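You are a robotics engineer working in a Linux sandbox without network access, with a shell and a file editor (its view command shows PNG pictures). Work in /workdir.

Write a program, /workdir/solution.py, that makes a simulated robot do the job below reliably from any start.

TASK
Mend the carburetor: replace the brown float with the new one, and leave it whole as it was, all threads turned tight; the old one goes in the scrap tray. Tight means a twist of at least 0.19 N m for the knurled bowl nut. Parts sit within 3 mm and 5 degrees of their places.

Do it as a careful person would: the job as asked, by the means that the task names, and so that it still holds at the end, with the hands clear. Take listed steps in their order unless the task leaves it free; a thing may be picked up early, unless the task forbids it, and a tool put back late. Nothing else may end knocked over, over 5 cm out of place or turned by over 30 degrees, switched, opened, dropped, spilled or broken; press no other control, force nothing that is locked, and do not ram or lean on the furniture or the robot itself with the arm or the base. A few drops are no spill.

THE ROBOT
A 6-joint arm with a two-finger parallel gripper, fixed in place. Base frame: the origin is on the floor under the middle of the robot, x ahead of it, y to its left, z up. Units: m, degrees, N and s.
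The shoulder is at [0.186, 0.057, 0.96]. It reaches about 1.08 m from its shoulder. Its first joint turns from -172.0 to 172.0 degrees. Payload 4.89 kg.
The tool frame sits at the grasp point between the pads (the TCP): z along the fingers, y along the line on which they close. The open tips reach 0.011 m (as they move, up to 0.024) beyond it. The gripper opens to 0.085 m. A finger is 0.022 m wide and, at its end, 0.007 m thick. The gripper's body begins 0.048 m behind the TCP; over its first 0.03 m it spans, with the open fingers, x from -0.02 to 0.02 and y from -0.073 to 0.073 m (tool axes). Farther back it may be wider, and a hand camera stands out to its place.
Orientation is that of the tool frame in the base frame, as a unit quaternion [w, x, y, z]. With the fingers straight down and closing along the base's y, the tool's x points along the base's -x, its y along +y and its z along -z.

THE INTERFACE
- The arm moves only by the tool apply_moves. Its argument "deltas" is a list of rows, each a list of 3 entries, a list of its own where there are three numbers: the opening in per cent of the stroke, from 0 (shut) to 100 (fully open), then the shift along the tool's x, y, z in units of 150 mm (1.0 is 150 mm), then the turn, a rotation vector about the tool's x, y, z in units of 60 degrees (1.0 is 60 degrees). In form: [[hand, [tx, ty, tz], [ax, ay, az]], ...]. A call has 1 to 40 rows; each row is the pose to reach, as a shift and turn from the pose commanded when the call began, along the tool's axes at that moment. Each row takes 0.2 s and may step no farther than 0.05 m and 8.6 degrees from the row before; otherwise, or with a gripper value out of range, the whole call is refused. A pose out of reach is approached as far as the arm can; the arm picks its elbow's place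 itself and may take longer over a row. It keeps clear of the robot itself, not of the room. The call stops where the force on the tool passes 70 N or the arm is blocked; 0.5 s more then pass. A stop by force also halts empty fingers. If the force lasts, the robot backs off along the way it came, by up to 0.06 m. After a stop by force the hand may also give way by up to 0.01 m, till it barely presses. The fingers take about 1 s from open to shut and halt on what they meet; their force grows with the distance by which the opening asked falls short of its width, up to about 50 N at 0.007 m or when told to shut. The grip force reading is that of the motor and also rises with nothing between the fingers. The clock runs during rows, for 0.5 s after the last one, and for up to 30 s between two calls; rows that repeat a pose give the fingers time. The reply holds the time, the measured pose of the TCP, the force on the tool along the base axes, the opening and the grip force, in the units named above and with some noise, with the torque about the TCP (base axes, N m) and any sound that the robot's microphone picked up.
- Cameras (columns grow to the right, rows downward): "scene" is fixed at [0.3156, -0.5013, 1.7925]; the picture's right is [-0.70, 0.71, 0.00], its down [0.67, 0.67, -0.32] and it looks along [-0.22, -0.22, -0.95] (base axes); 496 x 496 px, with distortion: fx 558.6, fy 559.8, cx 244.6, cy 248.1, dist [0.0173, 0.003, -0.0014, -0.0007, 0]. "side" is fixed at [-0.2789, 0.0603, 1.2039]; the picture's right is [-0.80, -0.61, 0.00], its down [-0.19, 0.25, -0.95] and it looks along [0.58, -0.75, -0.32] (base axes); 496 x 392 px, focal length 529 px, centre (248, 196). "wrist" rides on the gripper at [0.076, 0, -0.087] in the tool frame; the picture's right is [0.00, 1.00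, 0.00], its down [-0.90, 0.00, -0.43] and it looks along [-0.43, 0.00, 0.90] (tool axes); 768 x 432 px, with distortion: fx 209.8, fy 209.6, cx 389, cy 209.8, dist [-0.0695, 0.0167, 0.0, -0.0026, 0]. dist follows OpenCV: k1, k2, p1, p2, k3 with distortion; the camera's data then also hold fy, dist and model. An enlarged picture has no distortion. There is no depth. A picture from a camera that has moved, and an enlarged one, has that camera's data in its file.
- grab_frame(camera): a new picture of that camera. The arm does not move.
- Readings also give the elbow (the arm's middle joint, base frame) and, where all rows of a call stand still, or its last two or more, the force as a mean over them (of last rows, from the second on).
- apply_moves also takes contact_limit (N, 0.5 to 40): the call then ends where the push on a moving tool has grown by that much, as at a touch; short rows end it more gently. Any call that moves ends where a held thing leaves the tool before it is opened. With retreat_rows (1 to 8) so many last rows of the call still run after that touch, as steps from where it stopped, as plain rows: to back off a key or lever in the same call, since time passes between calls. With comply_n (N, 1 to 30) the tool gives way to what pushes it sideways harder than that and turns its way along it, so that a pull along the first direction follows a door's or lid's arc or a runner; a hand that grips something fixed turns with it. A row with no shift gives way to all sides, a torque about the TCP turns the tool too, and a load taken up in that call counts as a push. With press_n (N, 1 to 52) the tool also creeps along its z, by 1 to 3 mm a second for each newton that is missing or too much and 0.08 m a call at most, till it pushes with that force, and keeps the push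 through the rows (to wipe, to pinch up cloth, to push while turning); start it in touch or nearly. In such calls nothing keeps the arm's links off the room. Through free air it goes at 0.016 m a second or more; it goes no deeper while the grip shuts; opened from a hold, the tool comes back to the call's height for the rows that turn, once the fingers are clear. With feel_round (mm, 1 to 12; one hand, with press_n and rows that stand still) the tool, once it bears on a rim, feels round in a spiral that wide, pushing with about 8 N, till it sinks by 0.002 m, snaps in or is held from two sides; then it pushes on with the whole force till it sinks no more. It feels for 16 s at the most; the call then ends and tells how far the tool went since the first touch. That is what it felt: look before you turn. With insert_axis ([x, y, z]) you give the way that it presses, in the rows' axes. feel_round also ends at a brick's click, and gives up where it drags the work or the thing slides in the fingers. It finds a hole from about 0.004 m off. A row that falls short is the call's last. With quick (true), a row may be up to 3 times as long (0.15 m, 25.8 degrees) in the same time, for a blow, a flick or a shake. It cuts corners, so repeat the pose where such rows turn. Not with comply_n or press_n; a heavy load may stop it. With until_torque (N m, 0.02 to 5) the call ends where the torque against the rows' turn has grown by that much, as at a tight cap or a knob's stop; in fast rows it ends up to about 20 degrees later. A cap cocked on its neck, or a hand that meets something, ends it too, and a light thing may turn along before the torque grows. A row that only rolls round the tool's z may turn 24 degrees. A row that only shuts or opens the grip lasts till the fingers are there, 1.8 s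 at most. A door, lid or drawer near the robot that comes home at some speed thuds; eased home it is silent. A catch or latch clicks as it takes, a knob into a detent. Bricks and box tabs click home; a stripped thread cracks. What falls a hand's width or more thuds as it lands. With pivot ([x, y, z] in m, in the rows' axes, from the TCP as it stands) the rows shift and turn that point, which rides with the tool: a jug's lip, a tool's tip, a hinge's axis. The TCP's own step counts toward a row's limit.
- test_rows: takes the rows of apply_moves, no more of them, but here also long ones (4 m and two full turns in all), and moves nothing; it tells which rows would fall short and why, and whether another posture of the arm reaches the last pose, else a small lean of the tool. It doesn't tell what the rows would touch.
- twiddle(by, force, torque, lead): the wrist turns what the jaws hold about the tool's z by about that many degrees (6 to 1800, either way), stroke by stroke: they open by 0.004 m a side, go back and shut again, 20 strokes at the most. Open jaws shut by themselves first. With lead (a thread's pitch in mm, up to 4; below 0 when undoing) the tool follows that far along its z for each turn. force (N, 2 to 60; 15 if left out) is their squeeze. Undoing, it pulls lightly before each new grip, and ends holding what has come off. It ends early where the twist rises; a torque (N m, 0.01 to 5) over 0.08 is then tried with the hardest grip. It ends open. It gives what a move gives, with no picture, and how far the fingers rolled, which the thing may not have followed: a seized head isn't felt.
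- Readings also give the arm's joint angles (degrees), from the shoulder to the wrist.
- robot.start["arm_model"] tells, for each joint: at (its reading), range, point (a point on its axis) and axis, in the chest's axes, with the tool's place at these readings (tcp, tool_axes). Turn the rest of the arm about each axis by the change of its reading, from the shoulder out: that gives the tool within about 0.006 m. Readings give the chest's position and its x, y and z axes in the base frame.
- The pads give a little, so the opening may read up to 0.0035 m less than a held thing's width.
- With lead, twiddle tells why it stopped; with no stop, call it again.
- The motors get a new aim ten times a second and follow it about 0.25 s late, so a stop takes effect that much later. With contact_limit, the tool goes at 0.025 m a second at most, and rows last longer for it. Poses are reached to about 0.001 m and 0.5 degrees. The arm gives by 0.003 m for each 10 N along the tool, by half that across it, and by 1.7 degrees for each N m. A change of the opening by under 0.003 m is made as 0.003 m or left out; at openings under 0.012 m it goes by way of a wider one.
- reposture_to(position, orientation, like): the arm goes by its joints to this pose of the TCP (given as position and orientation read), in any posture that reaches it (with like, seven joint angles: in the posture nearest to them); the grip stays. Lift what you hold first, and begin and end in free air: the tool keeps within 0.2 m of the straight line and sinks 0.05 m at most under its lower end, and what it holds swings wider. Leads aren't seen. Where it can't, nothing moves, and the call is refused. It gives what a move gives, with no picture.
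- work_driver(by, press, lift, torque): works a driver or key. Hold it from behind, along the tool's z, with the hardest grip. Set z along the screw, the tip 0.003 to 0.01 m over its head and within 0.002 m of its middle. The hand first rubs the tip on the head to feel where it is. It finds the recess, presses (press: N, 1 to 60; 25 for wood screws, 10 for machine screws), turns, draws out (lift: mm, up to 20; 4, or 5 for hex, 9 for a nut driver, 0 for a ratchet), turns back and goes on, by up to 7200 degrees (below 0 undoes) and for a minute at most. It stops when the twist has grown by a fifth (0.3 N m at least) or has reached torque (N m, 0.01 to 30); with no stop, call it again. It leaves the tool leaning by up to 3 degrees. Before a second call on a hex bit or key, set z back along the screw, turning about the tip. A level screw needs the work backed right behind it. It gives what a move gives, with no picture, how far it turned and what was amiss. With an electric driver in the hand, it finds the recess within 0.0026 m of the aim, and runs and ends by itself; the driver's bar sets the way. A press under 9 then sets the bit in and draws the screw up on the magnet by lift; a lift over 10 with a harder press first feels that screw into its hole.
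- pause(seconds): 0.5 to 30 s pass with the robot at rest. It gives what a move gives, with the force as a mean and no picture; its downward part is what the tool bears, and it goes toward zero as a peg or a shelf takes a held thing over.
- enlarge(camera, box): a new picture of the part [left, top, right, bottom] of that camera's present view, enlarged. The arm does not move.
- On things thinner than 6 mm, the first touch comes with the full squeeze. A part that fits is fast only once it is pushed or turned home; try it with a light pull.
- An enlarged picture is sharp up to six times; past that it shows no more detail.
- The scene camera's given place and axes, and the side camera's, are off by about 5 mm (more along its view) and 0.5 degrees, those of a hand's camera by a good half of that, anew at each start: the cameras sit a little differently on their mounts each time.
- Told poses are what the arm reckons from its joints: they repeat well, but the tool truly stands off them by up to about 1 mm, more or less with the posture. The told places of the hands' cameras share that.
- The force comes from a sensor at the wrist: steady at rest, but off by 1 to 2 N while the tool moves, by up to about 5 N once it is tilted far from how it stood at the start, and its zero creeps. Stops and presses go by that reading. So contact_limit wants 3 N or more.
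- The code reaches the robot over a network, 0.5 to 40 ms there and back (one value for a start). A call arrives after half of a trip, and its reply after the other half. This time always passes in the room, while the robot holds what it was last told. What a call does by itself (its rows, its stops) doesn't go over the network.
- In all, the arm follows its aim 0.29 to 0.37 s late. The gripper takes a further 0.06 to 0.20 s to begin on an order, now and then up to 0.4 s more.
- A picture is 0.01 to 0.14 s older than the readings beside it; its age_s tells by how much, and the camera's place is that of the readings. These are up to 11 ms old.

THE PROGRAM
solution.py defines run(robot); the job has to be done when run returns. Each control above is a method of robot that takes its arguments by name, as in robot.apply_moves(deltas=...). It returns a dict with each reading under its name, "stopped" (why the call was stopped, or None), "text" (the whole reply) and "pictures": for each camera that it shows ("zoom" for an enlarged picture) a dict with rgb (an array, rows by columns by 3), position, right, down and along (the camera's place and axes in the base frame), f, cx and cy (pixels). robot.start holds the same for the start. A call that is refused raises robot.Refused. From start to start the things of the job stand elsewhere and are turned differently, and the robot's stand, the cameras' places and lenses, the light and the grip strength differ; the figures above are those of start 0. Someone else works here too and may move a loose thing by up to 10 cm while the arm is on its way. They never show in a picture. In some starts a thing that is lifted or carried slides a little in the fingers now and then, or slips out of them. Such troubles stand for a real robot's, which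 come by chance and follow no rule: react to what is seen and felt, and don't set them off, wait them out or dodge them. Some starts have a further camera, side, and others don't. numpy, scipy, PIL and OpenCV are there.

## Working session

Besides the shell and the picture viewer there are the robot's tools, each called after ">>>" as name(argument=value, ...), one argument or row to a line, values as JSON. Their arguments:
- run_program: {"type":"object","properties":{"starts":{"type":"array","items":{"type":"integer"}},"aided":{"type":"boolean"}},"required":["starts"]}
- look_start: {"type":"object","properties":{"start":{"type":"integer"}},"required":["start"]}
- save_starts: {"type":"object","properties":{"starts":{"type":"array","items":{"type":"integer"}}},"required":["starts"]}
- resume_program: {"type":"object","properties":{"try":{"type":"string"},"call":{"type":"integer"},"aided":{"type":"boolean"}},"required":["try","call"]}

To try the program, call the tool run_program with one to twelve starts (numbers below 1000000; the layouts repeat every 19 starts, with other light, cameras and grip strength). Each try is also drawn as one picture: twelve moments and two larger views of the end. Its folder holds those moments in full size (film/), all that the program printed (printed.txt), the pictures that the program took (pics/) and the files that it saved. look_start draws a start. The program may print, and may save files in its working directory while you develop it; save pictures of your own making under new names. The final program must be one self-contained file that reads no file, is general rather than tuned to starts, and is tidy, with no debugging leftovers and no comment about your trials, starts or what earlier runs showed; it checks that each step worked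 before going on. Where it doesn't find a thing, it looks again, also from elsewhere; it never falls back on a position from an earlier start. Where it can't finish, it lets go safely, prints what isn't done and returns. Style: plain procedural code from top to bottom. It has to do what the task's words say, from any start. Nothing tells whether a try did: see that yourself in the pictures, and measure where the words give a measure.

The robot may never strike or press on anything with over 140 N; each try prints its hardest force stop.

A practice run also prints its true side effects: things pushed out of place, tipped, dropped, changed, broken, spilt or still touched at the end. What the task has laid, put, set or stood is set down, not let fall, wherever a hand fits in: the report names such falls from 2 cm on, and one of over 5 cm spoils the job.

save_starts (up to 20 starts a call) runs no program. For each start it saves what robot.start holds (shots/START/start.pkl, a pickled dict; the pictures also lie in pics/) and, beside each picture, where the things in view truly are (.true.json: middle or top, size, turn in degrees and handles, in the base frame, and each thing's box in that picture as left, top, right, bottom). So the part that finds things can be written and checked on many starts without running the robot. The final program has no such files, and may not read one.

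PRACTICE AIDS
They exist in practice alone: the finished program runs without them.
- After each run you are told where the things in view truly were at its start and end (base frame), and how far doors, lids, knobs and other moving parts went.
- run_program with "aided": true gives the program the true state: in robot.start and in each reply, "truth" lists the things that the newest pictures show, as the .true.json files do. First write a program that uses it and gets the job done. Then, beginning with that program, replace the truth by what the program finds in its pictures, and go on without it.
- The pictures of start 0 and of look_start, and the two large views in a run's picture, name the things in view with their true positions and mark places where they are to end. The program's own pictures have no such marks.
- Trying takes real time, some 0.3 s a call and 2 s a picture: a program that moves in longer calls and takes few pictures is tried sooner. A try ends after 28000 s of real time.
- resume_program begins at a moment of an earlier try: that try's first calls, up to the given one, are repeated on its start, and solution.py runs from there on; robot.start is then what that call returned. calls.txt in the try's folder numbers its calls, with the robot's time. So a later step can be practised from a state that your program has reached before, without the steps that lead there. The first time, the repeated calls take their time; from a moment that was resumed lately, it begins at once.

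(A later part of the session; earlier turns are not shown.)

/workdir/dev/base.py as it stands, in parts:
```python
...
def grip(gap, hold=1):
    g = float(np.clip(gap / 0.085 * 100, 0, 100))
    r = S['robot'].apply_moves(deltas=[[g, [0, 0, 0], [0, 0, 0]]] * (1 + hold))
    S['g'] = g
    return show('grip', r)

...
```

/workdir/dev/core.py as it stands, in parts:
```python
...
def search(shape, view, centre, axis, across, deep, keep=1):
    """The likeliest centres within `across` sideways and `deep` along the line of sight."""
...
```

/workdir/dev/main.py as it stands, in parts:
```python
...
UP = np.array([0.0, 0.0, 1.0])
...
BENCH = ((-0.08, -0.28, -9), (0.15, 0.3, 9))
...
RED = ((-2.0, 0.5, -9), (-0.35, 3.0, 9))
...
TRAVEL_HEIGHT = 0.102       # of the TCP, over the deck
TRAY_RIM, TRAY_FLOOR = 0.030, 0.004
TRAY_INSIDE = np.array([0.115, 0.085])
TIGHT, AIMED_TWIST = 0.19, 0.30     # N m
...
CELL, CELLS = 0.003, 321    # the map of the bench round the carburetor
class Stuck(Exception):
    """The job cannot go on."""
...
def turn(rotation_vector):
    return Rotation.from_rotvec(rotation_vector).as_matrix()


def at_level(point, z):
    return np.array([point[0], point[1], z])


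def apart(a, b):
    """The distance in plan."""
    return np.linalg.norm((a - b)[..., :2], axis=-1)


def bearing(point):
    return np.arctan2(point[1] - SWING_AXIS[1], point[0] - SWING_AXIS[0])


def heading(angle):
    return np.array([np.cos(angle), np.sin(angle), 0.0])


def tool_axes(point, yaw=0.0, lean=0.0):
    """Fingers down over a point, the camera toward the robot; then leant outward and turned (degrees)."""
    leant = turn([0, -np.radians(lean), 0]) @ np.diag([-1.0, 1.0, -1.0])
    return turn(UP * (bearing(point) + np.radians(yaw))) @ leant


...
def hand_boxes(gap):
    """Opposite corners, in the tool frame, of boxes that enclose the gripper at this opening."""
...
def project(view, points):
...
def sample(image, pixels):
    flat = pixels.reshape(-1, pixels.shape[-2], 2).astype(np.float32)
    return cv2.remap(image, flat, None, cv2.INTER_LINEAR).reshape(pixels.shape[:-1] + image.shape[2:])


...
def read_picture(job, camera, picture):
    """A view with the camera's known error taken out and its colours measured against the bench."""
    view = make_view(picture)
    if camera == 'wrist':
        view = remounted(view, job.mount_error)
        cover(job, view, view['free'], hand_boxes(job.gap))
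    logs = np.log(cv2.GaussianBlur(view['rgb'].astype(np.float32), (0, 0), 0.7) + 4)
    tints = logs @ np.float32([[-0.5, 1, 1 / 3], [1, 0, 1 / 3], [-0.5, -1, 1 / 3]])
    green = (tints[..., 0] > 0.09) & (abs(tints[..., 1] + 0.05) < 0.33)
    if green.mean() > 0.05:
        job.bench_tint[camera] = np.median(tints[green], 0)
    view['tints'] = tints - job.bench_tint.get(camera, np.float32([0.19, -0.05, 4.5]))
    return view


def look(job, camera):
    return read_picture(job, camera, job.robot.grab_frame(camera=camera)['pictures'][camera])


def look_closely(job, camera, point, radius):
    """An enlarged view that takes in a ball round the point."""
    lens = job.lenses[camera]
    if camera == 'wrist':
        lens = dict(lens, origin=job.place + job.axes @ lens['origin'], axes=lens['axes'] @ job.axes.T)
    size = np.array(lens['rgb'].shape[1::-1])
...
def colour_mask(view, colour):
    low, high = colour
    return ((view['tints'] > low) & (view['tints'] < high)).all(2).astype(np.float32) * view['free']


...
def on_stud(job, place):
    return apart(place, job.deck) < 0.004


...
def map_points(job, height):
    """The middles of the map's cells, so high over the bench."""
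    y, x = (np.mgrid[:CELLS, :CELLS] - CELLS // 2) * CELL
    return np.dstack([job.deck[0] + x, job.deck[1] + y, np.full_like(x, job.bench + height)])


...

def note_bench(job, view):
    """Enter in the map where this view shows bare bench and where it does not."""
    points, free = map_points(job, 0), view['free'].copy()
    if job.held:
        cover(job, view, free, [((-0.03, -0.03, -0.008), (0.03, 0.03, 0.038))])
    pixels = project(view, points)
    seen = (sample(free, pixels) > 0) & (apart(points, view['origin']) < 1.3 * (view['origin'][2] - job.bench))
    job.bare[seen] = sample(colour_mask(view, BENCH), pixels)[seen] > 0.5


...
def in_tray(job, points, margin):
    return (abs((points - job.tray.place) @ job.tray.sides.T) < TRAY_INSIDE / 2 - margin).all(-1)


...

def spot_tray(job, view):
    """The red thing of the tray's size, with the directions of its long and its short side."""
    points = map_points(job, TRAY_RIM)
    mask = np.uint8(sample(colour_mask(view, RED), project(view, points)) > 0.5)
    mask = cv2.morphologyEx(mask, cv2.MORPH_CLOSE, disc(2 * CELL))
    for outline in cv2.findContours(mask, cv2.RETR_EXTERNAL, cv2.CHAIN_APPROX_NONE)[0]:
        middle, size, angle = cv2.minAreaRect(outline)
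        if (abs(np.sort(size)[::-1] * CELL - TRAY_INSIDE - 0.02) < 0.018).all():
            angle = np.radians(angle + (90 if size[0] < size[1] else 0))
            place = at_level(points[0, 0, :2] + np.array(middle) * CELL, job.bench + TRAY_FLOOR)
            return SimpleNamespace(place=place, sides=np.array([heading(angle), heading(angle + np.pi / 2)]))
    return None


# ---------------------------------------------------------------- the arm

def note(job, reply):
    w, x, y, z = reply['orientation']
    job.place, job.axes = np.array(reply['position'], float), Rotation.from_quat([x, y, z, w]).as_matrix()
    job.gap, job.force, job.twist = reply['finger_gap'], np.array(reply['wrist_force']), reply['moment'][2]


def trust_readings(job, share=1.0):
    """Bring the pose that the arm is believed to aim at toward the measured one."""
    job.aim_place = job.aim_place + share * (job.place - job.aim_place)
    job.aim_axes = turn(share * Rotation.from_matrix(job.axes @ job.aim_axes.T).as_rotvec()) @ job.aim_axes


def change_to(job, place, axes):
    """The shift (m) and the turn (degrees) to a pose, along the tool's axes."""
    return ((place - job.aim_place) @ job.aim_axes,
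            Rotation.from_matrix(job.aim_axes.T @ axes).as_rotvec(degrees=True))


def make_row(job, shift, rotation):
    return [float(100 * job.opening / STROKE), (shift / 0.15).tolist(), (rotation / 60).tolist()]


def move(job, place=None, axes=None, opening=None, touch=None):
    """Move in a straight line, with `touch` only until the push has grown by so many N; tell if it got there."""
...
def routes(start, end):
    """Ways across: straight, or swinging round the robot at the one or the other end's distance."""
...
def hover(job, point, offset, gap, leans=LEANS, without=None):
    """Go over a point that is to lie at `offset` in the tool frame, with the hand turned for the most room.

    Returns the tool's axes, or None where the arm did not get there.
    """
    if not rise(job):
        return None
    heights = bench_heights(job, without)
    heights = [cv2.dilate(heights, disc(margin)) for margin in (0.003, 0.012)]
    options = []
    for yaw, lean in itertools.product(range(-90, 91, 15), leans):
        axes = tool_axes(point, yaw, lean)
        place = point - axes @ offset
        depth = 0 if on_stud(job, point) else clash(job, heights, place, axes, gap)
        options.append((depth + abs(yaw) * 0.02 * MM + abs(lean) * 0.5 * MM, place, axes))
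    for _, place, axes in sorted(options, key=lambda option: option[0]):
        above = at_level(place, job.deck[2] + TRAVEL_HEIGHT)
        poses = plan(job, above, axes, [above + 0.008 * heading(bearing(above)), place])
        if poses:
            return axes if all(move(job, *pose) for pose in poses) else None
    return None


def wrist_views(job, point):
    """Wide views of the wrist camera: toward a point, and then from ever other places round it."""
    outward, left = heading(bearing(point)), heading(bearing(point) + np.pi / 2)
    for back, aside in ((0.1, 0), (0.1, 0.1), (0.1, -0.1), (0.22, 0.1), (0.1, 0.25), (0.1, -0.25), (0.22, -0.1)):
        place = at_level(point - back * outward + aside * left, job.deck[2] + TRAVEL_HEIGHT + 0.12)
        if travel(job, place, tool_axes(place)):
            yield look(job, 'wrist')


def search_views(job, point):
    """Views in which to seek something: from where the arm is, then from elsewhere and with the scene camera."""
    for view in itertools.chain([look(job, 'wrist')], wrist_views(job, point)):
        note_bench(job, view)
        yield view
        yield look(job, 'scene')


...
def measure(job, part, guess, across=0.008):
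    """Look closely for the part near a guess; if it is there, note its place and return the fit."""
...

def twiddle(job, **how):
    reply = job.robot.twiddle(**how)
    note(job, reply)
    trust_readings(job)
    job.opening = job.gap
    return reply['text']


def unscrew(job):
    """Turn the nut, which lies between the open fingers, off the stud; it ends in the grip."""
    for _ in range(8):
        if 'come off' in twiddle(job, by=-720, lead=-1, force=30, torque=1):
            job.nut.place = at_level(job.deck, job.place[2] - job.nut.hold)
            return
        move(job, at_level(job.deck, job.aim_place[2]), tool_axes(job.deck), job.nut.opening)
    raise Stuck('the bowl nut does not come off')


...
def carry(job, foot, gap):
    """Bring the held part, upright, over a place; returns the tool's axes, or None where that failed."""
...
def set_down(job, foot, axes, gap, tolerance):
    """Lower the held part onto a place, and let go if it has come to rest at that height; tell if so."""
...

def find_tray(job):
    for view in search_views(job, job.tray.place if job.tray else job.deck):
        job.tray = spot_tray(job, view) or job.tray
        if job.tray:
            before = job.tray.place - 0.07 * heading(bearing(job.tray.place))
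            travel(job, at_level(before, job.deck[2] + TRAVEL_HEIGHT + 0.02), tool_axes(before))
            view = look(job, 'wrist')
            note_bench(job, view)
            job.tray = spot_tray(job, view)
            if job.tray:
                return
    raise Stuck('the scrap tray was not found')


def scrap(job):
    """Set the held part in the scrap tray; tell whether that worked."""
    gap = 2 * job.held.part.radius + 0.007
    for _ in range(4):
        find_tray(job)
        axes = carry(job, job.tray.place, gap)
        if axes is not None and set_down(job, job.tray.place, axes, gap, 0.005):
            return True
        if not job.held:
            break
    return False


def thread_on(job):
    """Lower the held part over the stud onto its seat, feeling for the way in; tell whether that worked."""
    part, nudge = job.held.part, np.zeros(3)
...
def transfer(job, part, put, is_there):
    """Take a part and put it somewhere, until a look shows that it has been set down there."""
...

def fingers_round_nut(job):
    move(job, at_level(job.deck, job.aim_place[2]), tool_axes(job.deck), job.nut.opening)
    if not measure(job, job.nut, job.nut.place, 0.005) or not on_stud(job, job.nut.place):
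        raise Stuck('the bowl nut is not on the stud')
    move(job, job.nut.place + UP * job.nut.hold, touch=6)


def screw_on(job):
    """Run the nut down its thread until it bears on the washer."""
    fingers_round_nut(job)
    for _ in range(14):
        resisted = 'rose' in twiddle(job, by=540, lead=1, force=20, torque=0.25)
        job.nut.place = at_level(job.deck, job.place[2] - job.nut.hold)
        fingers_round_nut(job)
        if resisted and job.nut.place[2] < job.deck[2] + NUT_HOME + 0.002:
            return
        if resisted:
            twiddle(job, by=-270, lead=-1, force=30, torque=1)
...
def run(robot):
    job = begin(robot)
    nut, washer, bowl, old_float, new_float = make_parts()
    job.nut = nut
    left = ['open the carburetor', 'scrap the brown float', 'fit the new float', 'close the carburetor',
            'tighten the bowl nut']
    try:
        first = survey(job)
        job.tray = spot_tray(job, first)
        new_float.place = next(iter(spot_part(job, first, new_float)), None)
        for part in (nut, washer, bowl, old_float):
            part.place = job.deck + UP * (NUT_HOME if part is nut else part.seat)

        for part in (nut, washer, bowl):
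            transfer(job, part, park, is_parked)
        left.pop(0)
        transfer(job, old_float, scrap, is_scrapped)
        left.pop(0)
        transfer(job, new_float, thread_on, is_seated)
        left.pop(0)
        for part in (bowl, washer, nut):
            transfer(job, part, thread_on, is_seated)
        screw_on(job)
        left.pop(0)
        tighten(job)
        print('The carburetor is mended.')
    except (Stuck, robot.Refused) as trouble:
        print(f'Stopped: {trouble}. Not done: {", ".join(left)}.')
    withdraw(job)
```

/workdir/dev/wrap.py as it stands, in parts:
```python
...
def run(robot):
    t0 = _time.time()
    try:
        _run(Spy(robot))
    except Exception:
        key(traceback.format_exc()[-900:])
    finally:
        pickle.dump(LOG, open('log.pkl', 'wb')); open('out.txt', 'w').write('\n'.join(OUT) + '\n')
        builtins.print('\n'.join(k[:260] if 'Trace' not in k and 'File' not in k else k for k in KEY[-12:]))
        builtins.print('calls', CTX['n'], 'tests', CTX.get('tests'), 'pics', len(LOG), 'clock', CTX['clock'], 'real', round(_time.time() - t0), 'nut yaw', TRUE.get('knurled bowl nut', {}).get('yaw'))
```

View /tmp/m1.png

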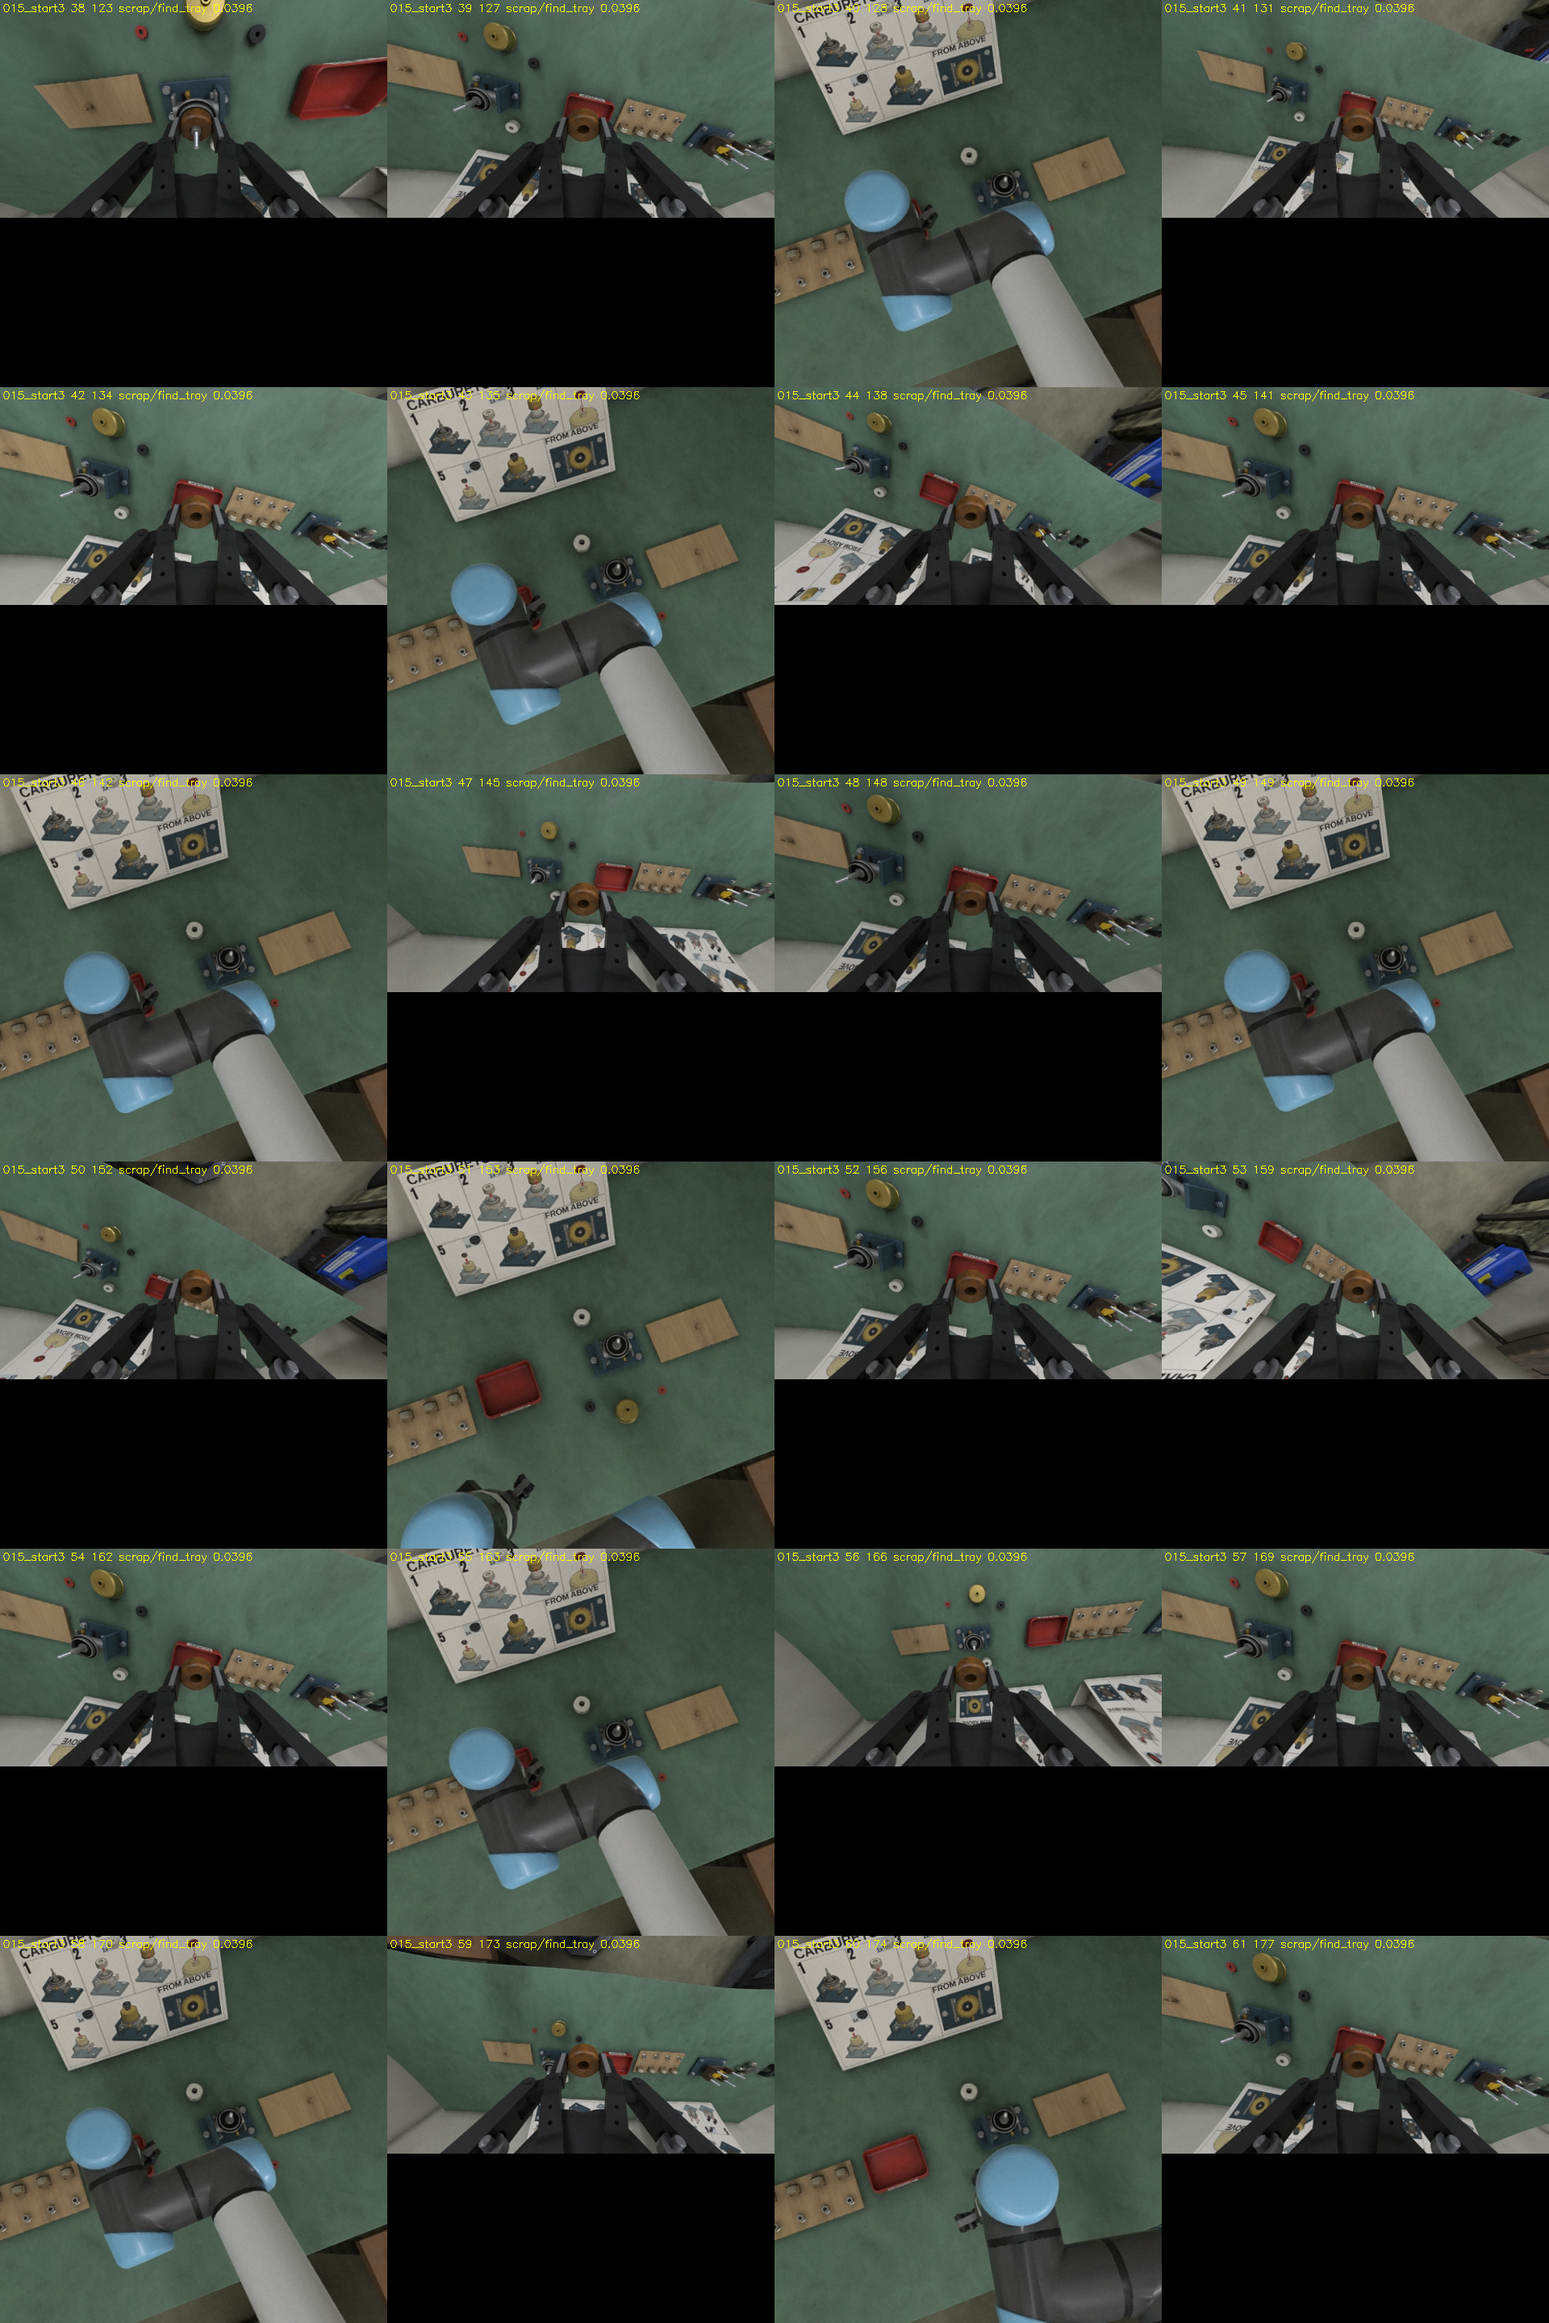

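```bash
cd /workdir && cat > dev/ed.py <<'EOF'
import re
def load(): return open('/workdir/dev/main.py').read()
def save(s): open('/workdir/dev/main.py','w').write(s)
def sub(old,new):
    s=load(); assert s.count(old)==1,(s.count(old),old); save(s.replace(old,new))
def func(name,new):
    s=load(); m=re.search(r'^def %s\(.*?(?=^(def |# ---|class )|\Z)'%name,s,re.S|re.M); assert m,name
    save(s[:m.start()]+(new.strip('\n')+'\n\n\n' if new.strip() else '')+s[m.end():])
EOF
python - <<'E'
import sys; sys.path.insert(0,'dev')
from ed import *
func('look','''
def look(job, camera):
    """A whole view; what the hand holds counts as part of the hand."""
    view = read_picture(job, camera, job.robot.grab_frame(camera=camera)['pictures'][camera])
    if camera == 'wrist' and job.held:
        half = job.held.part.radius + 0.002
        cover(job, view, [((-half, -half, -0.008), (half, half, job.held.offset[2] + 0.004))])
    return view
''')
func('cover','''
def cover(job, view, boxes):
    """Strike out the pixels behind boxes that ride with the tool."""
    for low, high in boxes:
        corners = job.place + np.array(list(itertools.product(*zip(low, high)))) @ job.axes.T
        cv2.fillConvexPoly(view['free'], cv2.convexHull(project(view, corners).astype(np.int32)), 0)
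''')
sub("cover(job, view, view['free'], hand_boxes(job.gap))","cover(job, view, hand_boxes(job.gap))")
func('note_bench','''
def note_bench(job, view):
    """Enter in the map where this view shows bare bench and where it does not."""
    points = map_points(job, 0)
    pixels = project(view, points)
    steep = apart(points, view['origin']) < 1.3 * (view['origin'][2] - job.bench)
    seen = steep & (sample(view['free'], pixels) > 0)
    job.bare[seen] = sample(colour_mask(view, BENCH), pixels)[seen] > 0.5
''')
func('spot_tray','''
def spot_tray(job, view):
    """The red rectangle of the tray's size, which may be partly hidden, and the directions of its sides."""
    points = map_points(job, TRAY_RIM)
    redness = sample(2 * colour_mask(view, RED) - view['free'], project(view, points))
    y, x = np.mgrid[-34:35, -34:35] * CELL
    tray, best = None, 0.3
    for angle in np.radians(np.arange(0, 180, 5)):
        sides = np.array([heading(angle), heading(angle + np.pi / 2)])
        beyond = (abs(np.dstack([x, y]) @ sides[:, :2].T) - TRAY_SIZE / 2).max(2)
        pattern = np.float32(2 * (beyond < 0) - (beyond < 0.012))
        likeness = cv2.filter2D(redness, -1, pattern / abs(pattern).sum(), borderType=cv2.BORDER_CONSTANT)
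        if likeness.max() > best:
            best, middle = likeness.max(), points[np.unravel_index(likeness.argmax(), likeness.shape)]
            tray = SimpleNamespace(place=at_level(middle, job.bench + TRAY_FLOOR), sides=sides)
    return tray
''')
sub("TRAY_INSIDE = np.array([0.115, 0.085])","TRAY_SIZE = np.array([0.13, 0.10])")
sub("< TRAY_INSIDE / 2 - margin)","< TRAY_SIZE / 2 - 0.007 - margin)")
func('find_tray','''
def find_tray(job):
    for view in search_views(job, job.tray.place if job.tray else job.deck):
        job.tray = spot_tray(job, view)
        if job.tray:
            return
    raise Stuck('the scrap tray was not found')
''')
func('scrap','''
def scrap(job):
    """Set the held part in the scrap tray, once a look from right above shows it there; tell if that worked."""
    gap = 2 * job.held.part.radius + 0.007
    for _ in range(6):
        aimed = job.tray
        axes = carry(job, aimed.place, gap)
        if not job.held:
            break
        find_tray(job)
        unmoved = apart(job.tray.place, aimed.place) < 0.015 and abs(job.tray.sides[0] @ aimed.sides[0]) > 0.96
        if axes is not None and unmoved and set_down(job, job.tray.place, axes, gap, 0.005):
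            return True
    return False
''')
func('plan','''
def plan(job, place, axes, below=None):
    """Poses that lead to this one, if the arm can also reach a little way round it and the place below."""
    rotation = Rotation.from_matrix(axes @ job.aim_axes.T).as_rotvec()
    spare = [place + 0.01 * heading(bearing(place) + angle) for angle in np.radians([0, 120, 240])]
    beyond = [(point, axes) for point in spare + ([] if below is None else [place, below])]
    for route in routes(job.aim_place, place):
        poses = [(point, turn(rotation * (k + 1) / len(route)) @ job.aim_axes) for k, point in enumerate(route)]
        verdict = job.robot.test_rows(deltas=[make_row(job, *change_to(job, *pose)) for pose in poses + beyond])
        if 'short by' not in verdict['text']:
            return poses
        if 'body' not in verdict['text']:
            break
    return None
''')
s=load(); old=s[s.index("    for _, place, axes in sorted(options"):s.index("def wrist_views")]
sub(old,'''    refused = []
    for _, place, axes in sorted(options, key=lambda option: option[0]):
        if all(np.linalg.norm(axes[:, 2] - fingers) > 0.05 for fingers in refused):
            poses = plan(job, at_level(place, job.deck[2] + TRAVEL_HEIGHT), axes, below=place)
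            if poses:
                return axes if all(move(job, *pose) for pose in poses) else None
            refused.append(axes[:, 2])
    return None


''')
func('fingers_round_nut','')
func('unscrew','''
def fingers_round_nut(job):
    """Measure how high the nut is on the stud, and bring the open fingers square round it."""
    move(job, at_level(job.deck, job.aim_place[2]), tool_axes(job.deck), job.nut.opening)
    if not measure(job, job.nut, job.nut.place, 0.005) or not on_stud(job, job.nut.place):
        raise Stuck('the bowl nut is not on the stud')
    move(job, job.nut.place + UP * job.nut.hold, touch=6)


def unscrew(job):
    """Turn the nut, which lies between the open fingers, off the stud; it ends in the grip."""
    for _ in range(8):
        if 'come off' in twiddle(job, by=-720, lead=-1, force=30, torque=1):
            return
        fingers_round_nut(job)
    raise Stuck('the bowl nut does not come off')
''')
func('twiddle','''
def twiddle(job, **how):
    """Turn the nut stroke by stroke; returns the robot's report."""
    reply = job.robot.twiddle(**how)
    note(job, reply)
    trust_readings(job)
    job.opening, job.nut.place = job.gap, at_level(job.deck, job.place[2] - job.nut.hold)
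    return reply['text']
''')
sub("""        job.nut.place = at_level(job.deck, job.place[2] - job.nut.hold)
        fingers_round_nut(job)""","        fingers_round_nut(job)")
sub("""        left.pop(0)
        transfer(job, old_float""","""        left.pop(0)
        if not job.tray:
            find_tray(job)
        transfer(job, old_float""")
s=open('dev/wrap.py').read().replace("'real', round(_time.time() - t0)","'real', round(_time.time() - t0), 'cpu', round(_time.process_time())"); open('dev/wrap.py','w').write(s)
E
python dev/off1.py | sed 's/.*tray/tray/' | cut -c1-40 | tr '\n' ' '; grep -n -m8 -A1 "test_rows" runs/015_start0/out.txt | cut -c1-250; cat dev/main.py dev/wrap.py > solution.py
```

```text
tray (array([0., 8.]), -2) float [[-2.0, tray (array([-8.,  1.]), -2) float [[-7. tray (array([-2., 10.]), -1) float [[-4. tray (array([3., 1.]), 0) float [[6.0, - tray (array([0., 1.]), 0) float [[1.0, 2 tray (array([ 6., -2.]), 0) float [[3.0, tray (array([1., 9.]), 0) float [[4.0, 1 tray (array([-9., -3.]), -1) float [[-8. tray (array([-8., -6.]), -1) float [[-11 tray (array([0., 7.]), 0) float [[1.0, 1 tray (array([ 3., 19.]), 0) float [[1.0, tray (array([3., 1.]), 0) float [[4.0, 6 tray (array([ 0., -5.]), 0) float [[-1.0 tray (array([-6.,  1.]), 0) float [[-7.0 tray (array([-2., -6.]), 0) float [[1.0, tray (array([-6.,  3.]), 0) float [[-5.0 tray (array([ 3., -5.]), 0) float [[4.0, tray (array([ 9., -8.]), 0) float [[10.0 tray (array([ 9., -8.]), 2) float [[5.0, 7:[3 0]   test_rows every row is in reach
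8-[4 4.4]   apply_moves {} 14 position: [-0.0097, -0.6186, 1.0257]; wrist_force: [0.7, -0.2, 0.3]; moment: [0.03, 0.13, -0.02]; finger_gap: 0.0851; gripper_force: 0.1; out of reach, approached as far as the arm can: row 13 (row 13: the arm would meet
--
10:[5 4.4]   test_rows every row is in reach
11-[6 5.9]   apply_moves {} 4 position: [0.089, -0.6314, 1.0256]; wrist_force: [0.0, -0.5, 0.6]; moment: [0.06, -0.01, -0.03]; finger_gap: 0.0851; gripper_force: 0.1
--
15:[9 5.9]   test_rows every row is in reach
16-[10 8.7]   apply_moves {} 6 position: [-0.0237, -0.728, 0.9256]; wrist_force: [0.7, -0.4, 0.6]; moment: [0.08, 0.13, 0.0]; finger_gap: 0.0851; gripper_force: 0.0
--
44:[28 33.0]     test_rows every row is in reach
45-[29 34.2]     apply_moves {} 2 position: [-0.0212, -0.7254, 0.9106]; wrist_force: [0.7, -0.4, 0.0]; moment: [0.04, 0.11, 0.0]; finger_gap: 0.0403; gripper_force: 0.1
--
52:[31 34.2]     test_rows every row is in reach
53-[32 35.6]     apply_moves {} 2 position: [-0.0212, -0.7254, 0.9105]; wrist_force: [0.7, -0.3, 0.0]; moment: [0.03, 0.11, 0.01]; finger_gap: 0.0403; gripper_force: 0.0
--
74:[43 252.1]     test_rows would fall short: row 1, 2, 3 (row 1: the arm would meet the robot's body; short by 0.071 m and 3.0 degrees; no clear posture reaches the last pose fr
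75:[44 252.1]     test_rows would fall short: row 1, 2, 3, 4 (row 1: the arm would meet the robot's body; short by 0.015 m and 1.0 degrees; no clear posture reaches the last pose
76:[45 252.1]     test_rows would fall short: row 2, 3, 4 (row 2: the arm would meet the robot's body; short by 0.083 m and 4.0 degrees; no clear posture reaches the last pose fr
77-[46 252.1]     test_rows would fall short: row 1, 2, 3 (row 1: the arm would meet the robot's body; short by 0.071 m and 11.0 degrees; no clear posture reaches the last pose f
```

>>> run_program(
  starts=[0,1,3,6,14,16],
  aided=true,
)

```text
start 0: the program ran to its end; ended at 759 s after 464 calls; force stops 0; side effects: none; picture: runs/016_start0/film.png
truly, at the start (base frame, m): new float middle [0.015, -0.598, 0.75], turned 4.0 degrees; float bowl middle [-0.02, -0.725, 0.826], turned -180.0 degrees; knurled bowl nut middle [-0.02, -0.725, 0.854], turned -180.0 degrees; scrap tray top [0.142, -0.739, 0.744], turned 57.0 degrees
truly, at the end (base frame, m): new float middle [-0.02, -0.724, 0.822], turned 68.0 degrees; float bowl middle [-0.02, -0.725, 0.826], turned 165.0 degrees; red sealing washer middle [-0.02, -0.725, 0.845], turned 179.0 degrees; knurled bowl nut middle [-0.02, -0.725, 0.854], turned 163.0 degrees; brown float middle [0.14, -0.737, 0.754], turned -152.0 degrees; scrap tray top [0.142, -0.739, 0.744], turned 57.0 degrees; scrap tray middle [0.142, -0.739, 0.755], turned 57.0 degrees; tall flange nut middle [0.361, -0.681, 0.754], turned -180.0 degrees; bearing cup middle [0.361, -0.747, 0.761], turned -180.0 degrees; carburetor parts board middle [-0.215, -0.715, 0.752], turned -180.0 degrees; tall flange nut middle [0.417, -0.681, 0.754], turned -180.0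 degrees; bearing cup middle [0.417, -0.747, 0.761], turned -180.0 degrees; carburetor leaflet middle [0.116, -1.034, 0.873], turned 165.0 degrees
205: measure none new float take new float q 0.01 guess [14.8, -599.2, 740.3] true ([-76.0, -595.0, 739.9], 0, True)
205: not taken new float 0.054
211: measure none new float find new float q 0.00 guess [14.8, -599.2, 740.3] true ([-76.0, -595.0, 739.9], 0, True)
456: The carburetor is mended.
calls 464 tests 200 pics 94 clock 759.0 real 805 cpu 27 nut yaw 163.0

start 1: the program ran to its end; ended at 722 s after 323 calls; force stops 0; side effects: none; picture: runs/016_start1/film.png
truly, at the start (base frame, m): new float middle [0.998, -0.123, 0.75], turned 71.0 degrees; float bowl middle [0.925, -0.07, 0.826], turned -90.0 degrees; knurled bowl nut middle [0.925, -0.07, 0.854], turned -90.0 degrees; scrap tray top [0.807, -0.032, 0.744], turned 122.0 degrees; scrap tray middle [0.807, -0.032, 0.755], turned 122.0 degrees
truly, at the end (base frame, m): new float middle [0.925, -0.07, 0.822], turned 74.0 degrees; float bowl middle [0.925, -0.069, 0.826], turned -29.0 degrees; red sealing washer middle [0.925, -0.07, 0.845], turned -90.0 degrees; knurled bowl nut middle [0.925, -0.07, 0.854], turned -110.0 degrees; brown float middle [0.805, -0.035, 0.754], turned -88.0 degrees; scrap tray top [0.807, -0.032, 0.744], turned 122.0 degrees; scrap tray middle [0.807, -0.032, 0.755], turned 122.0 degrees; carburetor parts board middle [0.915, -0.265, 0.752], turned -90.0 degrees; carburetor leaflet middle [1.174, -0.123, 0.873], turned -81.0 degrees
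318: The carburetor is mended.
calls 323 tests 79 pics 77 clock 722.0 real 701 cpu 23 nut yaw -110.0

start 3: the program ran to its end; ended at 715 s after 285 calls; force stops 0; side effects: none; picture: runs/016_start3/film.png
truly, at the start (base frame, m): new float middle [0.883, -0.028, 0.75], turned -57.0 degrees; float bowl middle [0.775, -0.07, 0.826], turned -90.0 degrees; knurled bowl nut middle [0.775, -0.07, 0.854], turned -90.0 degrees; scrap tray top [0.775, 0.19, 0.744], turned -90.0 degrees; carburetor parts board middle [0.765, -0.265, 0.752], turned -90.0 degrees
truly, at the end (base frame, m): new float middle [0.775, -0.071, 0.822], turned -45.0 degrees; float bowl middle [0.776, -0.07, 0.826], turned -90.0 degrees; red sealing washer middle [0.775, -0.07, 0.845], turned -90.0 degrees; knurled bowl nut middle [0.775, -0.07, 0.854], turned -111.0 degrees; brown float middle [0.772, 0.189, 0.754], turned -69.0 degrees; scrap tray top [0.775, 0.19, 0.744], turned -90.0 degrees; carburetor parts board middle [0.765, -0.265, 0.752], turned -90.0 degrees; scrap tray middle [0.775, 0.19, 0.755], turned -90.0 degrees
188: not down float bowl high [0.9, -0.1, 6.0] [-0.4 -0.1 -0.3]
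280: The carburetor is mended.
calls 285 tests 36 pics 78 clock 714.5 real 681 cpu 23 nut yaw -111.0

start 6: the program ran to its end; ended at 708 s after 292 calls; force stops 0; side effects: none; picture: runs/016_start6/film.png
truly, at the start (base frame, m): new float middle [0.09, -0.857, 0.75], turned 98.0 degrees; float bowl middle [-0.02, -0.825, 0.826], turned -180.0 degrees; knurled bowl nut middle [-0.02, -0.825, 0.854], turned -180.0 degrees; scrap tray top [0.24, -0.825, 0.744], turned 180.0 degrees
truly, at the end (base frame, m): new float middle [-0.02, -0.825, 0.822], turned 60.0 degrees; float bowl middle [-0.02, -0.826, 0.826], turned 150.0 degrees; red sealing washer middle [-0.02, -0.825, 0.845], turned -178.0 degrees; knurled bowl nut middle [-0.02, -0.825, 0.854], turned 167.0 degrees; brown float middle [0.238, -0.822, 0.754], turned -162.0 degrees; scrap tray top [0.24, -0.825, 0.744], turned 180.0 degrees; carburetor parts board middle [-0.215, -0.815, 0.752], turned -180.0 degrees; scrap tray middle [0.24, -0.825, 0.755], turned 180.0 degrees
287: The carburetor is mended.
calls 292 tests 42 pics 76 clock 708.0 real 703 cpu 24 nut yaw 167.0

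start 14: the program ran to its end; ended at 739 s after 309 calls; force stops 0; side effects: none; picture: runs/016_start14/film.png
truly, at the start (base frame, m): new float middle [0.123, -0.948, 0.75], turned 90.0 degrees; float bowl middle [-0.02, -0.875, 0.826], turned 180.0 degrees; knurled bowl nut middle [-0.02, -0.875, 0.854], turned 180.0 degrees; scrap tray top [0.24, -0.875, 0.744], turned 180.0 degrees
truly, at the end (base frame, m): new float middle [-0.02, -0.875, 0.822], turned 96.0 degrees; float bowl middle [-0.02, -0.876, 0.826], turned -114.0 degrees; red sealing washer middle [-0.02, -0.875, 0.845], turned -152.0 degrees; knurled bowl nut middle [-0.02, -0.875, 0.854], turned 166.0 degrees; brown float middle [0.237, -0.872, 0.754], turned -163.0 degrees; scrap tray top [0.24, -0.875, 0.744], turned 180.0 degrees; carburetor parts board middle [-0.215, -0.865, 0.752], turned 180.0 degrees; scrap tray middle [0.24, -0.875, 0.755], turned 180.0 degrees; carburetor leaflet middle [-0.013, -1.117, 0.873], turned -176.0 degrees
109: not down float bowl high [-0.6, -0.4, 7.4] [-0.4 -0.5  0.2]
304: The carburetor is mended.
calls 309 tests 49 pics 77 clock 738.7 real 697 cpu 23 nut yaw 166.0

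start 16: the program ran to its end; ended at 388 s after 249 calls; force stops 0; side effects: cb nut on the floor; picture: runs/016_start16/film.png
truly, at the start (base frame, m): new float middle [0.716, -0.087, 0.75], turned 142.0 degrees; float bowl middle [0.825, -0.17, 0.826], turned -90.0 degrees; knurled bowl nut middle [0.825, -0.17, 0.854], turned -90.0 degrees; scrap tray top [0.825, 0.09, 0.744], turned -90.0 degrees; tall flange nut middle [0.781, 0.211, 0.754], turned -90.0 degrees
truly, at the end (base frame, m): new float middle [0.716, -0.087, 0.75], turned 142.0 degrees; float bowl middle [0.825, -0.17, 0.826], turned -90.0 degrees; red sealing washer middle [0.825, -0.17, 0.845], turned -90.0 degrees; knurled bowl nut middle [1.15, -0.377, 0.007], turned 13.0 degrees; scrap tray top [0.825, 0.09, 0.744], turned -90.0 degrees; carburetor parts board middle [0.815, -0.365, 0.752], turned -90.0 degrees; scrap tray middle [0.825, 0.09, 0.755], turned -90.0 degrees; carburetor leaflet middle [1.11, -0.21, 0.873], turned -78.0 degrees
195: measure none bowl nut find bowl nut q 0.22 guess [797.7, -231.2, 740.1] true ([1150.0, -377.0, -0.5], 180, True)
201: measure none bowl nut find bowl nut q 0.00 guess [941.7, -252.2, 740.1] true ([1150.0, -377.0, -0.5], 180, True)
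205: measure none bowl nut find bowl nut q 0.08 guess [875.7, -288.2, 740.1] true ([1150.0, -377.0, -0.5], 180, True)
212: measure none bowl nut find bowl nut q 0.16 guess [848.7, -198.2, 740.1] true ([1150.0, -377.0, -0.5], 180, True)
216: measure none bowl nut find bowl nut q 0.10 guess [473.7, -339.2, 740.1] true ([1150.0, -377.0, -0.5], 180, True)
221: measure none bowl nut find bowl nut q 0.18 guess [857.7, -207.2, 740.1] true ([1150.0, -377.0, -0.5], 180, True)
225: measure none bowl nut find bowl nut q 0.10 guess [464.7, -351.2, 740.1] true ([1150.0, -377.0, -0.5], 180, True)
229: measure none bowl nut find bowl nut q 0.00 guess [578.7, -315.2, 740.1] true ([1150.0, -377.0, -0.5], 180, True)
236: measure none bowl nut find bowl nut q 0.09 guess [476.7, -270.2, 740.1] true ([1150.0, -377.0, -0.5], 180, True)
241: measure none bowl nut find bowl nut q 0.00 guess [575.7, -192.2, 740.1] true ([1150.0, -377.0, -0.5], 180, True)
245: measure none bowl nut find bowl nut q 0.06 guess [467.7, -231.2, 740.1] true ([1150.0, -377.0, -0.5], 180, True)
245: Stopped: the bowl nut was not found. Not done: open the carburetor, scrap the brown float, fit the new float, close the carburetor, tighten the bowl nut.
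calls 249 tests 57 pics 114 clock 388.3 real 454 cpu 27 nut yaw 13.0
```

```bash
cd /workdir && grep -n -B14 -A22 "slipped" runs/016_start16/out.txt | cut -c1-330 | head -60
```

```text
76-[43 239.7]       < measure bowl nut  guess [824.7, -171.2, 854.9] true ([825.0, -170.0, 852.5], 0, True) q 0.96 place [824.7, -171.2, 853.2] free-place [-0.0, -0.1, 0.0] ERR [-0.3, -1.2, 0.7]
77-[44 241.0]       apply_moves {'contact_limit': 6} 2 position: [0.8247, -0.1716, 0.8812]; wrist_force: [-0.4, 0.1, 0.2]; moment: [-0.02, -0.05, 0.01]; finger_gap: 0.0405; gripper_force: 0.0
78-[45 249.6]       twiddle {'by': -720, 'lead': -1, 'force': 30, 'torque': 1} 0 position: [0.8248, -0.1708, 0.8867]; wrist_force: [-0.4, 0.2, -0.2]; moment: [-0.01, -0.05, 0.0]; finger_gap: 0.024; gripper_force: 38.8; fingers rolled: -140.0; strokes: 2; stopped: it has come off its thread and is still held
79-[45 249.6]     < unscrew  
80-[46 250.6]     apply_moves {} 2 position: [0.8248, -0.1708, 0.8866]; wrist_force: [-0.5, 0.2, -0.1]; mean force: [-0.58, 0.17, -0.39]; moment: [0.0, -0.06, -0.01]; finger_gap: 0.024; gripper_force: 20.2
81-[46 250.6]     > measure bowl nut
82-[47 250.6]       enlarge wrist pic 17
83-[47 250.6]       fit q 0.88 [824.3, -171.0, 859.0]
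84-[47 250.6]     < measure bowl nut  guess [824.7, -171.2, 858.7] true ([825.0, -170.0, 858.5], 0, True) q 0.88 place [824.7, -171.2, 859.4] free-place [-0.4, 0.1, -0.4] ERR [-0.3, -1.2, 0.9]
85-[47 250.6]   < take bowl nut True bowl nut q 0.88 offset [0.2, 0.3, 27.2] HELDERR ([-0.3, -1.2, 0.9], 0)
86-[47 250.6]   > park
87-[48 252.1]     apply_moves {} 3 position: [0.8245, -0.1708, 0.9102]; wrist_force: [-0.1, 0.8, 0.1]; moment: [-0.1, 0.0, -0.01]; finger_gap: 0.024; gripper_force: 20.4
88-[49 252.1]     test_rows every row is in reach
89-[50 254.7]     apply_moves {} 20 position: [0.7641, -0.2079, 0.9103]; wrist_force: [0.1, 0.5, -0.3]; moment: [-0.05, 0.02, 0.01]; finger_gap: 0.02; gripper_force: 0.0; stopped in row 10: the held thing left the tool; the commanded pose is now the measured one
90:[50 254.7]     KEY The bowl nut slipped out of the fingers.
91-[51 257.2]     pause {'seconds': 2} 0 position: [0.7641, -0.2079, 0.9102]; wrist_force: [-0.1, 0.2, -0.6]; mean force: [-0.23, 0.22, -0.51]; moment: [-0.02, -0.01, 0.02]; finger_gap: 0.02; gripper_force: 0.0; heard: thud, thud, thud, thud
92-[51 257.2]     KEY pause heard: thud, thud, thud, thud
93-[51 257.2]     > check_hold
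94-[51 257.2]     < check_hold False 
95-[51 257.2]   < park False 
96-[51 257.2]   > find bowl nut
97-[52 258.6]     apply_moves {} 2 position: [0.7641, -0.2079, 0.9102]; wrist_force: [-0.3, 0.4, -0.8]; mean force: [-0.21, 0.23, -0.53]; moment: [-0.05, -0.02, 0.01]; finger_gap: 0.04; gripper_force: 0.1
98-[53 258.6]     test_rows every row is in reach
99-[54 260.5]     apply_moves {} 6 position: [0.7623, -0.2081, 0.9104]; wrist_force: [0.1, 0.3, 0.0]; moment: [-0.03, 0.0, 0.01]; finger_gap: 0.04; gripper_force: 0.1
100-[55 260.5]     grab_frame wrist pic 18
101-[55 260.5]     > measure bowl nut
102-[56 260.5]       enlarge wrist pic 19
103-[56 260.5]       fit q 0.11 [775.0, -203.3, 732.5]
104-[56 260.5]     KEY measure none bowl nut find bowl nut q 0.11 guess [764.1, -207.9, 740.1] true ([1150.0, -377.0, -0.5], 180, True)
105-[56 260.5]     < measure bowl nut  guess [764.1, -207.9, 740.1] true ([1150.0, -377.0, -0.5], 180, True)
106-[57 260.5]     grab_frame wrist pic 20
107-[58 260.5]     test_rows every row is in reach
108-[59 262.8]     apply_moves {} 5 position: [0.8246, -0.171, 0.9099]; wrist_force: [-1.0, 0.3, -0.9]; moment: [-0.04, -0.14, 0.01]; finger_gap: 0.04; gripper_force: 0.0
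109-[59 262.8]     > measure bowl nut
110-[60 262.8]       enlarge wrist pic 21
111-[60 262.8]       fit q 0.25 [821.7, -170.7, 848.1]
112-[60 262.8]     KEY measure none bowl nut find bowl nut q 0.25 guess [824.7, -171.2, 853.1] true ([1150.0, -377.0, -0.5], 180, True)
```

```bash
cd /workdir && for s in 3 14; do grep -B9 -A12 "not down" runs/016_start$s/out.txt | cut -c1-260; echo; done
```

```text
[184 427.3]     apply_moves {} 9 position: [0.7755, -0.0703, 0.9109]; wrist_force: [0.1, 0.0, -0.6]; moment: [-0.01, 0.0, 0.02]; finger_gap: 0.0512; gripper_force: 23.6
[184 427.3]     > check_hold
[185 427.3]       enlarge wrist pic 56
[185 427.3]       fit q 0.92 [775.6, -70.3, 879.5]
[185 427.3]     < check_hold True float bowl q 0.92 offset [0.6, 0.3, 31.2] HELDERR ([0.1, -0.0, 0.9], 0)
[185 427.3]     > set_down
[186 428.6]       apply_moves {} 2 position: [0.7756, -0.0703, 0.9107]; wrist_force: [0.2, -0.3, -0.5]; moment: [0.03, 0.02, 0.02]; finger_gap: 0.0512; gripper_force: 23.4
[187 431.0]       apply_moves {'contact_limit': 8} 9 position: [0.7759, -0.0704, 0.8697]; wrist_force: [-0.1, -0.2, -0.4]; moment: [0.03, -0.01, 0.03]; finger_gap: 0.0512; gripper_force: 23.3
[188 433.8]       apply_moves {'contact_limit': 4} 14 position: [0.7763, -0.0703, 0.8458]; wrist_force: [-0.4, -0.1, -0.3]; moment: [0.02, -0.06, 0.01]; finger_gap: 0.0512; gripper_force: 23.1; stopped in row 11: the force on the tool changed by as much as was
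[188 433.8]     KEY not down float bowl high [0.9, -0.1, 6.0] [-0.4 -0.1 -0.3]
[188 433.8]     < set_down False 
[189 434.8]     apply_moves {} 2 position: [0.7762, -0.0704, 0.8495]; wrist_force: [0.2, -0.1, -0.8]; moment: [0.0, 0.02, 0.0]; finger_gap: 0.0512; gripper_force: 23.8
[189 434.8]     > check_hold
[190 434.8]       enlarge wrist pic 57
[190 434.8]       fit q 0.89 [776.1, -70.2, 818.2]
[190 434.8]     < check_hold True float bowl q 0.89 offset [0.6, 0.3, 31.2] HELDERR ([-0.2, -0.1, 0.5], 0)
[190 434.8]     > set_down
[191 436.1]       apply_moves {} 2 position: [0.7762, -0.0705, 0.8495]; wrist_force: [0.0, -0.1, -0.8]; moment: [0.02, -0.01, 0.0]; finger_gap: 0.0512; gripper_force: 23.2
[192 437.9]       apply_moves {'contact_limit': 4} 7 position: [0.7761, -0.0702, 0.84]; wrist_force: [-0.5, -0.3, 0.2]; moment: [0.05, -0.03, 0.02]; finger_gap: 0.0512; gripper_force: 23.7; stopped in row 6: the force on the tool changed by as much as was aske
[193 439.3]       apply_moves {} 2 position: [0.7761, -0.0702, 0.84]; wrist_force: [-0.4, 0.2, 0.2]; mean force: [-0.38, -0.04, 0.07]; moment: [-0.02, -0.06, 0.01]; finger_gap: 0.0668; gripper_force: 0.1
[193 439.3]     < set_down True 
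[193 439.3]   < thread_on True 

[104 326.6]     > check_hold
[105 326.6]       enlarge wrist pic 32
[105 326.6]       fit q 0.92 [4.0, -737.6, 877.7]
[105 326.6]     < check_hold True float bowl q 0.92 offset [0.6, 0.0, 31.3] HELDERR ([-0.0, -0.2, 1.2], 0)
[106 326.6]     grab_frame wrist pic 33
[106 326.6]     > set_down
[107 328.1]       apply_moves {} 2 position: [0.0039, -0.7379, 0.9101]; wrist_force: [-0.2, 0.0, -0.5]; moment: [0.0, -0.03, -0.03]; finger_gap: 0.0511; gripper_force: 18.9
[108 333.3]       apply_moves {'contact_limit': 8} 21 position: [0.004, -0.7379, 0.801]; wrist_force: [-0.3, -0.3, -0.6]; moment: [0.04, -0.05, 0.02]; finger_gap: 0.0511; gripper_force: 18.5
[109 335.9]       apply_moves {'contact_limit': 4} 14 position: [0.0036, -0.7382, 0.779]; wrist_force: [-0.4, -0.5, 0.2]; moment: [0.03, -0.05, -0.01]; finger_gap: 0.0507; gripper_force: 16.1; stopped in row 11: the force on the tool changed by as much as was 
[109 335.9]     KEY not down float bowl high [-0.6, -0.4, 7.4] [-0.4 -0.5  0.2]
[109 335.9]     < set_down False 
[110 338.2]     apply_moves {} 8 position: [0.0036, -0.7378, 0.9097]; wrist_force: [-0.2, 0.0, -1.4]; moment: [0.0, -0.03, -0.03]; finger_gap: 0.0507; gripper_force: 16.8
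[111 338.2]     test_rows every row is in reach
[112 340.8]     apply_moves {} 10 position: [0.1123, -0.8575, 0.9103]; wrist_force: [-0.4, 0.4, -0.8]; moment: [-0.06, -0.04, -0.02]; finger_gap: 0.0507; gripper_force: 16.0
[112 340.8]     > check_hold
[113 340.8]       enlarge wrist pic 34
[113 340.8]       fit q 0.88 [112.5, -857.4, 871.2]
[113 340.8]     < check_hold True float bowl q 0.88 offset [0.1, -0.1, 39.1] HELDERR ([0.4, -0.4, 0.4], 1)
[114 340.8]     grab_frame wrist pic 35
[114 340.8]     > set_down
[115 342.4]       apply_moves {} 2 position: [0.1121, -0.8575, 0.9104]; wrist_force: [-0.3, 0.5, -0.9]; moment: [-0.07, -0.04, -0.04]; finger_gap: 0.0507; gripper_force: 15.9
[116 347.2]       apply_moves {'contact_limit': 8} 20 position: [0.1118, -0.8578, 0.8095]; wrist_force: [-0.2, -0.1, -0.6]; moment: [0.0, -0.04, -0.03]; finger_gap: 0.0507; gripper_force: 15.7
```

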